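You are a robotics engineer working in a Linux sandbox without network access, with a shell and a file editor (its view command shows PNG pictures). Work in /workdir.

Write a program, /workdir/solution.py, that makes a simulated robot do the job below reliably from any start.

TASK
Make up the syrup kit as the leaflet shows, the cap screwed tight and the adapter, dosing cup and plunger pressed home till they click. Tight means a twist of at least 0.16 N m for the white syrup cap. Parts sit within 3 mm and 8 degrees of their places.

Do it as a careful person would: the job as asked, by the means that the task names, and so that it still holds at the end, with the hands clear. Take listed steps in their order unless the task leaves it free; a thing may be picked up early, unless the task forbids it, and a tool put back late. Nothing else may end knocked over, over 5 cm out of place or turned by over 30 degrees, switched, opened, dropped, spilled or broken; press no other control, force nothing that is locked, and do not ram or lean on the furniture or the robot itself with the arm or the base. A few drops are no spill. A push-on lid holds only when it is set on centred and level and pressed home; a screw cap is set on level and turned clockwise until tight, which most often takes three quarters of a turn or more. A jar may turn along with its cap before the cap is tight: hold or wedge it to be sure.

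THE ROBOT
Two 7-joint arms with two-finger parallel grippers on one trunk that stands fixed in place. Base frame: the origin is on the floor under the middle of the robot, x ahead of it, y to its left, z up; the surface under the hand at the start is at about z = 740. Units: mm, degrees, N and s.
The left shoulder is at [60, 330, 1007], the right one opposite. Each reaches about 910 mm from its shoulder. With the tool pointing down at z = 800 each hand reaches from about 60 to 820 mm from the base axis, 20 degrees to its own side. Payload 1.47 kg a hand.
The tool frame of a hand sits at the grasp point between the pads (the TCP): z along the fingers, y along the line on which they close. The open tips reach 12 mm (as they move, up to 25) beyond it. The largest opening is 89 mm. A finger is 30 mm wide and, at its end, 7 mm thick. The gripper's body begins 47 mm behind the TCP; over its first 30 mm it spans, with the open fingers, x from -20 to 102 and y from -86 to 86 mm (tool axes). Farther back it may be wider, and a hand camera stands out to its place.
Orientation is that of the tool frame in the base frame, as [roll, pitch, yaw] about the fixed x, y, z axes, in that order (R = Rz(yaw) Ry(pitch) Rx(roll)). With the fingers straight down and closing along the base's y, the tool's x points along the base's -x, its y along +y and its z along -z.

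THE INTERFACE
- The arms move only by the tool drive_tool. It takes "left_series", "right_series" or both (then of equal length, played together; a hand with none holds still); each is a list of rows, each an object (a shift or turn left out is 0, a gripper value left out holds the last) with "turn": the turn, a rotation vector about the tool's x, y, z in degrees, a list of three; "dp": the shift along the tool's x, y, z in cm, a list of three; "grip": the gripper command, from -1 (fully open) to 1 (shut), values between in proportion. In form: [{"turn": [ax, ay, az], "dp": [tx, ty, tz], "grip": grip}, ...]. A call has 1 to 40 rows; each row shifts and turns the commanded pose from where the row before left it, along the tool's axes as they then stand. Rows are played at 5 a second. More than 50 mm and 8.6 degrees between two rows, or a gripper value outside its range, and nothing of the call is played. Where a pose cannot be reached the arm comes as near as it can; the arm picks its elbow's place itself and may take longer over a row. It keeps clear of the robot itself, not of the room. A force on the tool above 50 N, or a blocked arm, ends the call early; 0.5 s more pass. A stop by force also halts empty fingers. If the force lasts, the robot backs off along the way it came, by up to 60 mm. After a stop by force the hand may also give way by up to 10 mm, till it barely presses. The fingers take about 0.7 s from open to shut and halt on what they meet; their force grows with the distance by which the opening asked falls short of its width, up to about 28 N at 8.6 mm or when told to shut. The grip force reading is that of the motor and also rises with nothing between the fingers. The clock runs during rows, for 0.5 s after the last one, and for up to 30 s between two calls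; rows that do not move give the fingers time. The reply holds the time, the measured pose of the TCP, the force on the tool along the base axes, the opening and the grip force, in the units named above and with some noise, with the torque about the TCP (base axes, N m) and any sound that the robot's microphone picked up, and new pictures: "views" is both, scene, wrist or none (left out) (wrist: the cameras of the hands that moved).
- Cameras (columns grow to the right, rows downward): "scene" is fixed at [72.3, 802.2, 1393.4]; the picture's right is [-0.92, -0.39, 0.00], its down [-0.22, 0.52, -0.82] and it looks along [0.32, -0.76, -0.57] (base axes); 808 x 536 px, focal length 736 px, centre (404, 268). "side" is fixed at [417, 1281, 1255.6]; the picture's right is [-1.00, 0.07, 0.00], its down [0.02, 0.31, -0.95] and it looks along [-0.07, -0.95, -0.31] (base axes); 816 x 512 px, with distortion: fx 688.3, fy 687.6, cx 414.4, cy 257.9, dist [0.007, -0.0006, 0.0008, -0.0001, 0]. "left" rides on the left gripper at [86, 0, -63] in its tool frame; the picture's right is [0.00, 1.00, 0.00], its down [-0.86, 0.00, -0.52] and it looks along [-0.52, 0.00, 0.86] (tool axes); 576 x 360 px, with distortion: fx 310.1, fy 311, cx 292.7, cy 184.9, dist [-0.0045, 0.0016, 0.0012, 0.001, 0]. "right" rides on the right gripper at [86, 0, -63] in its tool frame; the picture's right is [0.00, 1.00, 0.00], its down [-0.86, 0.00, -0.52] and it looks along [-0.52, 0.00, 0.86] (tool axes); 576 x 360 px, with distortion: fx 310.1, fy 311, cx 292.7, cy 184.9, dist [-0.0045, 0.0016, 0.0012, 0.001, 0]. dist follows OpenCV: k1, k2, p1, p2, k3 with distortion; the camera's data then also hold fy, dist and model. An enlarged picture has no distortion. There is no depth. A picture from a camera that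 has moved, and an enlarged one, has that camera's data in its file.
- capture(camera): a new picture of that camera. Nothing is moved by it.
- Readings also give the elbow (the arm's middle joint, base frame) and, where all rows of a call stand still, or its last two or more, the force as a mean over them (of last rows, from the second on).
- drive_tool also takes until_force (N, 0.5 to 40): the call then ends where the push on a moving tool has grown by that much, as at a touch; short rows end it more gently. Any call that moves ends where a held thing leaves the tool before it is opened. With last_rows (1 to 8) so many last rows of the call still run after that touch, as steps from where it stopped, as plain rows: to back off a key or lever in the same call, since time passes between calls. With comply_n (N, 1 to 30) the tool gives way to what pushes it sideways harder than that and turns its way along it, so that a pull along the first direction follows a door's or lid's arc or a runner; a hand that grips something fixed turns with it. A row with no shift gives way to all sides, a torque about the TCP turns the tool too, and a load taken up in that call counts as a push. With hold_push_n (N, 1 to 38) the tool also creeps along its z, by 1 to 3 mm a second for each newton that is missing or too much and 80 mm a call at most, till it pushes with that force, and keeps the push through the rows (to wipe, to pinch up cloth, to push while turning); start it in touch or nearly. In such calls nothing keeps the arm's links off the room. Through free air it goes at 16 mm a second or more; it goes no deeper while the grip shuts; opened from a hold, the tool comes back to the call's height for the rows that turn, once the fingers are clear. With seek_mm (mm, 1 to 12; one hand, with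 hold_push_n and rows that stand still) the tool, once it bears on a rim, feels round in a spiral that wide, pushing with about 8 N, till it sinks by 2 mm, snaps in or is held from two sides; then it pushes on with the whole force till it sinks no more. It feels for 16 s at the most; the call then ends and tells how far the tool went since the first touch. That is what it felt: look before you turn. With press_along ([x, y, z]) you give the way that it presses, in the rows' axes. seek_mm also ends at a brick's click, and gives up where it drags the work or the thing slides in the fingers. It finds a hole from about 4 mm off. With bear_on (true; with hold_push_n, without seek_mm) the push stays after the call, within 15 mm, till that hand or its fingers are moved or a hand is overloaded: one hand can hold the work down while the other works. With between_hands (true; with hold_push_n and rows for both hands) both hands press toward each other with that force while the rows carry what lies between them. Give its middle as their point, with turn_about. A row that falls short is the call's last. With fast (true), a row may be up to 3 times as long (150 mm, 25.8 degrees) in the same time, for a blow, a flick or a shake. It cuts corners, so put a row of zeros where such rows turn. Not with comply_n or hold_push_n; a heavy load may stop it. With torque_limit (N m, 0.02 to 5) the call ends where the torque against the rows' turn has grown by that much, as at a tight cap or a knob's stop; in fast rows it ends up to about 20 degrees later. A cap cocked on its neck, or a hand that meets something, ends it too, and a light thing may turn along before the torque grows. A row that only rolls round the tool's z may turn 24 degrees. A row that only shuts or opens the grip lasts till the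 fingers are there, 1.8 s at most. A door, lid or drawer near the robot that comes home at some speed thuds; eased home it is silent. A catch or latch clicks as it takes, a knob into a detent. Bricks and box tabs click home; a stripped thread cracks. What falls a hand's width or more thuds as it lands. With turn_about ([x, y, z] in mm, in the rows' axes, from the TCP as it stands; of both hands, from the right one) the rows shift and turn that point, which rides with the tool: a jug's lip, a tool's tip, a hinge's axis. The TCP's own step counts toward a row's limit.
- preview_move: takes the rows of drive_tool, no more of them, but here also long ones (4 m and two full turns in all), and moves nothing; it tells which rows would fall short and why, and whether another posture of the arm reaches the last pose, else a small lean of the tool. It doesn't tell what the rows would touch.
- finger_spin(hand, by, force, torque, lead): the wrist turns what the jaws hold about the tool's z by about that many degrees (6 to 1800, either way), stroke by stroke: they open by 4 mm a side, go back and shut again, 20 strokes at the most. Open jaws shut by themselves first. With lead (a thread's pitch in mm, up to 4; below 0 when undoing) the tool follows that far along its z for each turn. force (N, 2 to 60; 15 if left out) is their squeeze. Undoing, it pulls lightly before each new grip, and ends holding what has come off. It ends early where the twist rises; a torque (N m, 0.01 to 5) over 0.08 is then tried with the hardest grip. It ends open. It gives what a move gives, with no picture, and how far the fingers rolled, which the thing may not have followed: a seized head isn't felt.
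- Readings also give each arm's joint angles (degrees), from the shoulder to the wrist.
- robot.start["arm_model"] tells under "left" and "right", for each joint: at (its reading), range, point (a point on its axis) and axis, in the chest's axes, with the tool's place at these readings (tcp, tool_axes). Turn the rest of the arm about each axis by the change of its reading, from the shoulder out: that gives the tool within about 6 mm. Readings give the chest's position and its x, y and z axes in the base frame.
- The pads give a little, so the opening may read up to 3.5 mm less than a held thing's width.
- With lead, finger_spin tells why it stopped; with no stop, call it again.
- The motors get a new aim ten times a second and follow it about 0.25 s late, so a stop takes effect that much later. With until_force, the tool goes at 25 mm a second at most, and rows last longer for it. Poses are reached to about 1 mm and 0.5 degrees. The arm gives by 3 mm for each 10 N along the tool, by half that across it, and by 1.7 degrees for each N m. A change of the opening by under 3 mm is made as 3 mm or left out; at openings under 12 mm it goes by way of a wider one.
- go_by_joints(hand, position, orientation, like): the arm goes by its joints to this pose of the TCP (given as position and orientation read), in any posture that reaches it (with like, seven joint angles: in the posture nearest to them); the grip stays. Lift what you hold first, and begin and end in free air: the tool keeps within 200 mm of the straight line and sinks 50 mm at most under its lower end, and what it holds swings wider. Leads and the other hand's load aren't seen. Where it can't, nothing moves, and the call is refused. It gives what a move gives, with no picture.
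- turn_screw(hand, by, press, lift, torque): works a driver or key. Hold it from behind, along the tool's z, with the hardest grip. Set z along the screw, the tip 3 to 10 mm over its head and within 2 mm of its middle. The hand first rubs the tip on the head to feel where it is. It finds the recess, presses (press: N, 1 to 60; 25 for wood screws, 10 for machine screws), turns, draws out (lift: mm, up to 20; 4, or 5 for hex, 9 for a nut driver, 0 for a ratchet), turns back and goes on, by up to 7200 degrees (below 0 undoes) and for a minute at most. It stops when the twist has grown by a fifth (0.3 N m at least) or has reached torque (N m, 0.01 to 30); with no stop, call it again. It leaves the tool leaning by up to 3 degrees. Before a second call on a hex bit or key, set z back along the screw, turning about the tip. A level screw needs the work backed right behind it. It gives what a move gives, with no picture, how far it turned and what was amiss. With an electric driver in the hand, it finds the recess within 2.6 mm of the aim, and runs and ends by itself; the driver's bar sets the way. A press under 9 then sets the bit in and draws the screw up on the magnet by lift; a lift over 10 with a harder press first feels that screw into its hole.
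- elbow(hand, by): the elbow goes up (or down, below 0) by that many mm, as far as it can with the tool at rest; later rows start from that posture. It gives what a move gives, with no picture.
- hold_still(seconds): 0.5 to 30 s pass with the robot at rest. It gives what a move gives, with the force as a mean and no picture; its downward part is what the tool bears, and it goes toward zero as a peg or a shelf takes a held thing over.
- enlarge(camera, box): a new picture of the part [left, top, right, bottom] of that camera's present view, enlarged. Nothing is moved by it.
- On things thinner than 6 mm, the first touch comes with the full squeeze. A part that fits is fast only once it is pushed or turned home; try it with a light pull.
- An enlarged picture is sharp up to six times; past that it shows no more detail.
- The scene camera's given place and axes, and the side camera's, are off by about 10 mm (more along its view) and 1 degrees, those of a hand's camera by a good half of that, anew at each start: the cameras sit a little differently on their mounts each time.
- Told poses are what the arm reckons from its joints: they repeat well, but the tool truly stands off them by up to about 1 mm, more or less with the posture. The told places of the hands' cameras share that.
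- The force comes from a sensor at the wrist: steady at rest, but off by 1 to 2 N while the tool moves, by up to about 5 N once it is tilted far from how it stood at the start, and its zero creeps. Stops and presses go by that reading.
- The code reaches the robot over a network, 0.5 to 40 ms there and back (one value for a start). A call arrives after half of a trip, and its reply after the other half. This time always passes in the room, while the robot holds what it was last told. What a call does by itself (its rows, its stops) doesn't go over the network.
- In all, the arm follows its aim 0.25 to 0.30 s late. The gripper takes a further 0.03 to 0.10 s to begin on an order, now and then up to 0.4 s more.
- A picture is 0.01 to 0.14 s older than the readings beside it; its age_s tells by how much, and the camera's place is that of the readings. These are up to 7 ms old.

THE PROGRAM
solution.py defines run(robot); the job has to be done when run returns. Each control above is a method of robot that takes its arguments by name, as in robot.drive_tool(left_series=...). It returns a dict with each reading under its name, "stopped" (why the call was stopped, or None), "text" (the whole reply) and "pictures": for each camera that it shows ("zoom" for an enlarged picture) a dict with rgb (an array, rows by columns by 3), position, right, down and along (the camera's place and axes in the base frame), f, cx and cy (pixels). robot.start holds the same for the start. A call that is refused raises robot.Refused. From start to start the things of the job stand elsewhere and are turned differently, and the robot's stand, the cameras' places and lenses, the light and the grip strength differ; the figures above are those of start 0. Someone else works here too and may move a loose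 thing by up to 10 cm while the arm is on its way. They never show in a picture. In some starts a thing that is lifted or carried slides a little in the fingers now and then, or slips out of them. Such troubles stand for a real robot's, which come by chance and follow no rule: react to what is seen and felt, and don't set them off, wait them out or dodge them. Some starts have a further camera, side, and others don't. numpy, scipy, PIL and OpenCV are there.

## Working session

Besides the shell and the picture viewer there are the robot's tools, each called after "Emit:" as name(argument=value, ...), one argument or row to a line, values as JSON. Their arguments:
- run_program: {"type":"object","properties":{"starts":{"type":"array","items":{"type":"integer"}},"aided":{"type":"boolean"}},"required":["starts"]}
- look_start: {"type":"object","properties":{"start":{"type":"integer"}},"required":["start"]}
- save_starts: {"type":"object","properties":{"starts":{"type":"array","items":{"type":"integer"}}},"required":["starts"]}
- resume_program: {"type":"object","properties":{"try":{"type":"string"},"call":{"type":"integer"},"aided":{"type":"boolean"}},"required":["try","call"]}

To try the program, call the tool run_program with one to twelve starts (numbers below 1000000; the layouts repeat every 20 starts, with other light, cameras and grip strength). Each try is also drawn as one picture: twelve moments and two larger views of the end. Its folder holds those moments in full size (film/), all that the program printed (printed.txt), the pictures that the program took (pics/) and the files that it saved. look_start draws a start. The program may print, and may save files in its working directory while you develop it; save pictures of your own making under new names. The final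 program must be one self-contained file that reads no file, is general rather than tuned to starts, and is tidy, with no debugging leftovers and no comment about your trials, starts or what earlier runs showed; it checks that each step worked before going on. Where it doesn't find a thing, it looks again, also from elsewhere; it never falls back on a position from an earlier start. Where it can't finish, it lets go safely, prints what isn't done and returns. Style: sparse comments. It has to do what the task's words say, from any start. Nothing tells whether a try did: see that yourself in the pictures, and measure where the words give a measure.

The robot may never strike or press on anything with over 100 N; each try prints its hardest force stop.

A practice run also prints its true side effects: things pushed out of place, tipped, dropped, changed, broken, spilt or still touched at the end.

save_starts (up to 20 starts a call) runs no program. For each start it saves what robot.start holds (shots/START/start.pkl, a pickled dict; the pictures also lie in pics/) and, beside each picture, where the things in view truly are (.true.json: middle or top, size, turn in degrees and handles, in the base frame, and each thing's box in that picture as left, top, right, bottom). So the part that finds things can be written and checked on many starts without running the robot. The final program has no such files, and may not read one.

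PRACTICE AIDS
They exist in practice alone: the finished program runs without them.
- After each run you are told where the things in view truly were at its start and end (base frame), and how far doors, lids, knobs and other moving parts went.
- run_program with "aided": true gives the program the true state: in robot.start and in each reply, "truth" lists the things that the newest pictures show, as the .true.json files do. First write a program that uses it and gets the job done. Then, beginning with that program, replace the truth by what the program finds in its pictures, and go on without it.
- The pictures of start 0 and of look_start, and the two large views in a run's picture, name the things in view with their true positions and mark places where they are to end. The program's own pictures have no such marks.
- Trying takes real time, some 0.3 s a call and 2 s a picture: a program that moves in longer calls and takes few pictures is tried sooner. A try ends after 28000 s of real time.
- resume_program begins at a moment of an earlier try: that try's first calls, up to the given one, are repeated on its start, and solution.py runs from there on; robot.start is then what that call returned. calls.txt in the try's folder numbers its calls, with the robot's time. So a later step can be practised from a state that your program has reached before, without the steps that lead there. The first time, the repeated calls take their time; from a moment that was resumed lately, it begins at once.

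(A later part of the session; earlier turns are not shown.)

Emit:
run_program(
  starts=[12,42,45,47],
  aided=true,
)

```text
start 12: the program ran to its end; ended at 255 s after 245 calls; force stops 0; side effects: none; picture: runs/029_start12/film.png
truly, at the start (base frame, mm): beige kit holder middle [451.0, 43.0, 766.0], turned -93.0 degrees; brown syrup bottle middle [351.0, 102.0, 795.0], turned -47.0 degrees; oral syringe barrel middle [423.0, -48.0, 758.0], turned -134.0 degrees; teal neck adapter middle [441.0, 234.0, 754.0], turned -175.0 degrees; white syrup cap middle [376.0, 208.0, 758.0], turned -53.0 degrees; clear dosing cup middle [509.0, -56.0, 759.0], turned 81.0 degrees; purple plunger middle [373.0, -128.0, 788.0], turned -93.0 degrees; syrup work board middle [421.0, 45.0, 757.0], turned -93.0 degrees; syrup leaflet middle [744.0, 62.0, 873.0], turned -87.0 degrees
truly, at the end (base frame, mm): beige kit holder middle [452.0, 43.0, 766.0], turned -94.0 degrees; brown syrup bottle middle [454.0, 64.0, 799.0], turned -62.0 degrees; oral syringe barrel middle [420.0, -52.0, 758.0], turned -135.0 degrees; teal neck adapter middle [454.0, 64.0, 841.0], turned 169.0 degrees; white syrup cap middle [410.0, 203.0, 758.0], turned -173.0 degrees; clear dosing cup middle [509.0, -56.0, 759.0], turned 81.0 degrees; purple plunger middle [373.0, -128.0, 788.0], turned -93.0 degrees; syrup work board middle [421.0, 45.0, 757.0], turned -93.0 degrees; syrup leaflet middle [744.0, 62.0, 873.0], turned -87.0 degrees
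mount [-5.16  1.07  5.05 -0.42  0.1  -0.33] err [-0.3   0.72  0.22] 0.0
mount [-3.03 -3.69  4.5  -0.12 -0.22  0.63] err [ 0.12 -0.18 -0.07] 0.0
err [ 0.42  0.21 -0.33] 0.3 err [-1.74  0.4   0.21] 0.7
#124 pick_up bottle
  #133 look r bottle sup 0.76 moved [ 0.49 -0.36  0.43] 0.5 err [ 0.49 -0.36  0.43] 0.5
#140 set_in 
  #148 look r holder sup 0.96 moved [ 0.03 -0.22  0.09] 0.0 err [ 0.15 -0.4   0.02] 0.0
  #150 look_in_hand r bottle sup 0.66 moved [-0.39 -0.31  0.33] 0.5 err [ 0.57 -0.32 -0.6 ] 0.4
     r drive t 154.6 [452.5, 64.0, 854.7] F [-0.2, 0.0, 0.3] Tz 0.0 w 24.5 stop 19 (right): FORCE
  #164 look r bottle sup 0.90 moved [ 1.12 -0.25 -0.92] 0.5 err [ 0.25 -0.63  0.09] 0.5
#164 pick_up adapter
  #176 look l adapter sup 0.97 moved [-0.61  0.32  0.54] 0.4 err [-0.61  0.32  0.54] 0.4
#183 set_in 
  #191 look l bottle sup 0.88 moved [0.03 0.79 0.51] 0.4 err [0.28 0.16 0.6 ] 0.3
  #193 look_in_hand l adapter sup 0.94 moved [-0.84 -0.22 -0.19] 0.7 err [-0.95  0.38  0.23] 0.8
     l drive t 202.1 [453.1, 64.2, 870.9] F [0.1, 0.0, -0.1] Tz 0.0 w 23.9 stop 8 (left): FORCE
  #207 look l adapter sup 0.95 moved [ 0.11  0.14 -0.03] 0.3 err [-0.61  0.3  -0.13] 0.3
#207 press adapter
  #215 look l adapter sup 0.94 moved [ 0.18  0.22 -0.01] 0.2 err [-0.43  0.52 -0.14] 0.3
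     l drive t 221.7 [453.8, 65.2, 872.9] F [0.2, 0.1, 0.4] Tz 0.0 w 0.0 stop 5 (left): FORCE
     l drive t 227.8 [453.9, 64.8, 870.9] F [-1.0, 0.4, 24.1] Tz 0.01 w 0.0 heard: snap
#224 pick_up cap
  #236 look r cap sup 0.53 moved [ 0.46 -0.52  0.01] 0.5 err [ 0.46 -0.52  0.01] 0.5
#243 set_in 
     r go_by t 255.4 [376.1, 207.9, 906.0] F [0.2, 0.2, 0.0] Tz 0.01 w 0.0 heard: thud stopped (right): the held thing left the tool
TROUBLE the cap slipped out of the fingers

start 42: the program ran to its end; ended at 265 s after 249 calls; force stops 0; side effects: none; picture: runs/029_start42/film.png
truly, at the start (base frame, mm): beige kit holder middle [584.0, -128.0, 766.0], turned -91.0 degrees; brown syrup bottle middle [685.0, -202.0, 795.0], turned 12.0 degrees; oral syringe barrel middle [612.0, -344.0, 758.0], turned 126.0 degrees; teal neck adapter middle [621.0, 143.0, 754.0], turned -53.0 degrees; white syrup cap middle [455.0, -39.0, 758.0], turned -70.0 degrees; clear dosing cup middle [611.0, -415.0, 759.0], turned 85.0 degrees; purple plunger middle [509.0, -301.0, 788.0], turned -91.0 degrees; syrup work board middle [554.0, -127.0, 757.0], turned -91.0 degrees
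truly, at the end (base frame, mm): beige kit holder middle [586.0, -127.0, 766.0], turned -92.0 degrees; brown syrup bottle middle [587.0, -105.0, 799.0], turned 28.0 degrees; oral syringe barrel middle [614.0, -348.0, 758.0], turned 126.0 degrees; teal neck adapter middle [587.0, -105.0, 841.0], turned -81.0 degrees; white syrup cap middle [515.0, -9.0, 758.0], turned -55.0 degrees; clear dosing cup middle [611.0, -415.0, 759.0], turned 85.0 degrees; purple plunger middle [509.0, -301.0, 788.0], turned -91.0 degrees; syrup work board middle [554.0, -127.0, 757.0], turned -91.0 degrees; syrup leaflet middle [852.0, -171.0, 873.0], turned -98.0 degrees
mount [-0.76  0.94 -6.2  -0.22 -0.07  0.01] err [-0.86  0.94 -0.47] 0.0
mount [-3.95  6.91 -0.92 -0.49 -0.67 -0.14] err [-0.65  0.59 -0.06] 0.0
err [-1.75  1.14 -0.24] 0.1 err [10.47 -3.98  1.93] 0.8
#126 pick_up bottle
  #135 look r bottle sup 0.74 moved [-0.54  0.03 -0.66] 0.4 err [-0.54  0.03 -0.66] 0.4
#142 set_in 
  #150 look r holder sup 0.70 moved [-0.08  0.13 -0.04] 0.0 err [-0.72  0.73 -0.1 ] 0.0
  #152 look_in_hand r bottle sup 0.68 moved [-0.42 -0.22  0.22] 0.2 err [-1.08  0.5  -1.37] 1.3
     r drive t 161.3 [584.8, -104.4, 884.7] F [-0.6, 0.0, 0.6] Tz -0.01 w 24.8 stop 5 (right): FORCE
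     r drive t 166.2 [586.3, -104.5, 854.2] F [-0.4, -0.1, 1.0] Tz -0.02 w 24.8 the right tool went since the first touch: [1.2, 0.2, -29.9] stop 3 (right): it sank and bears again, or is held from two sides
  #167 look r bottle sup 0.81 moved [ 1.98  1.35 -1.43] 0.5 err [-0.28  0.12 -0.54] 0.5
#167 pick_up adapter
  #180 look l adapter sup 0.93 moved [-1.05 -0.11 -0.88] 0.8 err [-1.05 -0.11 -0.88] 0.8
#187 set_in 
  #196 look l bottle sup 0.87 moved [ 0.65  0.19 -0.06] 0.8 err [ 0.38  0.31 -0.59] 0.3
  #198 look_in_hand l adapter sup 0.99 moved [-0.37 -0.72 -0.48] 0.3 err [-0.5   0.99 -1.2 ] 1.2
     l drive t 215.5 [586.0, -103.7, 869.6] F [-0.3, 0.3, 0.8] Tz -0.01 w 23.7 stop 8 (left): FORCE
  #212 look l adapter sup 0.95 moved [-0.13  0.01 -0.21] 0.4 err [ 0.25  0.32 -1.5 ] 0.4
#212 press adapter
  #220 look l adapter sup 0.93 moved [ 0.17 -0.01  0.01] 0.2 err [ 0.42  0.31 -1.49] 0.3
     l drive t 236.6 [587.2, -104.2, 872.3] F [-0.2, 0.2, 1.1] Tz 0.0 w 0.0 stop 5 (left): FORCE
     l drive t 242.8 [587.1, -104.4, 870.3] F [-1.9, 1.9, 23.9] Tz 0.0 w 0.0 heard: snap
#231 pick_up cap
  #243 look r cap sup 0.70 moved [-0.17 -0.2   0.12] 0.8 err [-0.17 -0.2   0.12] 0.8
TROUBLE the fingers did not shut on the cap

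start 45: the program ran to its end; ended at 542 s after 443 calls; force stops 0; side effects: syrup barrel is still touched; picture: runs/029_start45/film.png
truly, at the start (base frame, mm): beige kit holder middle [512.0, 21.0, 766.0], turned -91.0 degrees; brown syrup bottle middle [521.0, -98.0, 795.0], turned -177.0 degrees; oral syringe barrel middle [387.0, -147.0, 758.0], turned -34.0 degrees; teal neck adapter middle [655.0, -2.0, 746.0], turned -109.0 degrees; white syrup cap middle [451.0, 115.0, 758.0], turned -93.0 degrees; clear dosing cup middle [385.0, -41.0, 759.0], turned 33.0 degrees; purple plunger middle [439.0, -153.0, 788.0], turned -91.0 degrees; syrup work board middle [482.0, 21.0, 757.0], turned -91.0 degrees
truly, at the end (base frame, mm): beige kit holder middle [512.0, 19.0, 766.0], turned -98.0 degrees; brown syrup bottle middle [515.0, 40.0, 799.0], turned -22.0 degrees; oral syringe barrel middle [383.0, -144.0, 787.0], turned -35.0 degrees; teal neck adapter middle [515.0, 40.0, 841.0], turned 77.0 degrees; white syrup cap middle [515.0, 40.0, 841.0], turned -133.0 degrees; clear dosing cup middle [515.0, 40.0, 842.0], turned 42.0 degrees; purple plunger middle [439.0, -153.0, 788.0], turned -91.0 degrees; syrup work board middle [482.0, 21.0, 757.0], turned -91.0 degrees
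9 [511.8, 43.8, 873.3] F [-0.2, 0.4, 0.9] Tz -0.02 w 0.0 stop 5 (right): FORCE
     r drive t 236.2 [512.2, 44.0, 871.5] F [-0.2, 0.4, 23.3] Tz -0.02 w 0.0 heard: snap
#226 pick_up cap
  #238 look l cap sup 0.78 moved [-0.36 -0.19  0.21] 0.2 err [-0.36 -0.19  0.21] 0.2
#245 set_in 
  #253 look l adapter sup 0.91 moved [0.55 0.61 0.03] 0.5 err [-0.35  0.09  0.07] 0.2
  #255 look_in_hand l cap sup 0.90 moved [-0.12 -0.29  0.09] 0.3 err [ 0.23 -0.02  0.32] 0.3
     l drive t 278.9 [513.2, 43.7, 868.0] F [0.0, 0.0, 0.5] Tz 0.01 w 30.8 stop 11 (left): FORCE
#260 screw left 
  #272 look l cap sup 0.82 moved [1.05 0.2  2.23] 0.7 err [-0.3   0.29  0.5 ] 0.7
#272 tighten cap
  #280 look l cap sup 0.80 moved [-0.03  0.31  0.31] 0.6 err [-0.33  0.6   0.81] 0.6
  #287 look l cap sup 0.79 moved [-0.09 -0.41 -0.12] 0.4 err [-0.42  0.19  0.69] 0.7
#293 screw left 
  #308 look l cap sup 0.37 moved [ 0.2  -0.78 -2.83] 0.4 err [-0.22 -0.59 -0.14] 0.6
#314 screw left 
  #329 look l cap sup 0.82 moved [-0.68 -1.16 -0.82] 0.2 err [0.1  0.25 0.04] 0.8
#332 screw left 
  #347 look l cap sup 0.79 moved [ 0.29 -0.56 -0.  ] 0.4 err [-0.62 -0.3   0.03] 0.5
#353 screw left 
     l drive t 442.6 [512.7, 41.2, 855.3] F [-0.1, 0.7, 1.6] Tz 0.01 w 30.8 stop 4 (left): the torque grew by the amount asked
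#362 pick_up cup
  #373 look l cup sup 0.50 moved [ 0.05 -0.23 -2.05] 0.2 err [ 0.05 -0.23 -2.05] 0.2
#379 set_in 
  #387 look l cap sup 0.37 moved [-0.48 -0.77  0.22] 0.5 err [-0.1  -0.07  0.25] 0.3
  #389 look_in_hand l cup sup 0.84 moved [-1.36 -0.38 -0.17] 0.9 err [-1.75  0.75 -3.28] 0.6
     l drive t 483.2 [514.4, 40.3, 885.2] F [0.0, 0.1, 0.6] Tz 0.01 w 34.1 stop 5 (left): FORCE
     l drive t 488.1 [514.3, 39.2, 866.8] F [-0.2, 0.5, 1.7] Tz 0.01 w 34.1 the left tool went since the first touch: [-0.4, -0.2, -18.2] stop 3 (left): it sank and bears again, or is held from two sides
  #404 look l cup sup 0.74 moved [ 0.69 -0.16 -0.41] 0.1 err [-0.41 -0.23 -2.16] 0.1
#404 press cup
  #412 look l cup sup 0.76 moved [-0.14  0.17  0.41] 0.1 err [-0.55 -0.06 -1.75] 0.1
     l drive t 508.3 [513.7, 40.6, 877.9] F [0.3, -0.2, 1.2] Tz 0.01 w 0.0 stop 4 (left): FORCE
     l drive t 513.0 [514.2, 40.2, 876.4] F [-1.2, 0.6, 17.6] Tz 0.01 w 0.0 heard: snap
#420 pick_up barrel
  #430 look l barrel sup 0.75 moved [-5.07  3.15 -0.26] 0.7 err [-1.07  1.15 -0.26] 0.7
  #438 look l barrel sup 0.82 moved [-0.17 -0.19  0.39] 1.7 err [-1.24  0.96  0.13] 2.3
#443 set_in 
TROUBLE no free way for the left arm

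start 47: the program ran to its end; ended at 181 s after 166 calls; force stops 0; side effects: none; picture: runs/029_start47/film.png
truly, at the start (base frame, mm): beige kit holder middle [408.0, 171.0, 766.0], turned -89.0 degrees; brown syrup bottle middle [261.0, 404.0, 795.0], turned 171.0 degrees; oral syringe barrel middle [487.0, 84.0, 758.0], turned -166.0 degrees; teal neck adapter middle [288.0, 328.0, 754.0], turned -2.0 degrees; white syrup cap middle [243.0, 160.0, 758.0], turned -74.0 degrees; clear dosing cup middle [450.0, -149.0, 759.0], turned 34.0 degrees; purple plunger middle [342.0, -6.0, 788.0], turned -89.0 degrees; syrup leaflet middle [727.0, 43.0, 873.0], turned -109.0 degrees; syrup work board middle [378.0, 170.0, 757.0], turned -89.0 degrees
truly, at the end (base frame, mm): beige kit holder middle [407.0, 170.0, 766.0], turned -88.0 degrees; brown syrup bottle middle [406.0, 191.0, 799.0], turned 141.0 degrees; oral syringe barrel middle [483.0, 83.0, 758.0], turned -167.0 degrees; teal neck adapter middle [288.0, 328.0, 754.0], turned -2.0 degrees; white syrup cap middle [243.0, 160.0, 758.0], turned -74.0 degrees; clear dosing cup middle [450.0, -149.0, 759.0], turned 34.0 degrees; purple plunger middle [342.0, -6.0, 788.0], turned -89.0 degrees; syrup work board middle [378.0, 170.0, 757.0], turned -89.0 degrees
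mount [ 2.21  4.04  1.24 -0.36 -0.03  0.53] err [-0.04 -0.65 -0.33] 0.0
mount [ 4.76 -6.38 -2.6  -0.22  0.3   0.28] err [ 0.67 -0.93 -1.11] 0.0
err [ 1.23  0.74 -2.24] 0.2 err [-0.83 -0.31  1.17] 0.2
#120 pick_up bottle
  #130 look l bottle sup 0.77 moved [-0.51  0.47  0.04] 1.0 err [-0.51  0.47  0.04] 1.0
#135 set_in 
  #144 look l holder sup 0.85 moved [-0.92  0.7   0.61] 0.0 err [-0.24 -0.24 -0.5 ] 0.0
  #146 look_in_hand l bottle sup 0.35 moved [ 0.16 -0.17  0.1 ] 0.8 err [-0.85  0.26 -0.21] 0.7
     l drive t 161.2 [405.9, 192.7, 857.1] F [-0.2, 0.4, 0.6] Tz 0.03 w 24.8 stop 19 (left): FORCE
  #160 look l bottle sup 0.79 moved [-1.23 -0.93 -0.54] 1.1 err [-0.    0.88 -0.05] 1.1
#160 pick_up adapter
     r drive t 180.6 [330.0, 266.6, 882.9] F [-0.4, -0.4, -0.3] Tz -0.01 w 88.9 right hand out of reach, approached as far as the arm can: row 15 (row 15: the arm would meet the other arm; short by 8.0 mm and 1.0 degrees)
TROUBLE the right arm did not get to its goal
```

```bash
cd /workdir; python3 - <<'E'
import cv2,glob,numpy as np
a=[cv2.imread(sorted(glob.glob('runs/029_start%d/film/*.png'%s))[-1]) for s in (45,47)]
a=[cv2.resize(i,(800,int(800*i.shape[0]/i.shape[1]))) for i in a]; H=max(i.shape[0] for i in a)
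cv2.imwrite('view/a.png',np.hstack([np.pad(i,((0,H-i.shape[0]),(0,0),(0,0))) for i in a]))
E
tail -8 runs/029_start47/calls.txt; tail -8 runs/029_start45/calls.txt
```

```text
158 167.8 s hold_still
159 167.8 s enlarge
160 169.0 s drive_tool
161 170.8 s go_by_joints
162 172.3 s go_by_joints
163 175.3 s go_by_joints
164 177.0 s go_by_joints
165 180.6 s drive_tool
435 534.2 s hold_still
436 534.2 s enlarge
437 535.1 s drive_tool
438 537.6 s drive_tool
439 538.3 s drive_tool
440 539.9 s drive_tool
441 540.8 s drive_tool
442 542.4 s drive_tool
```

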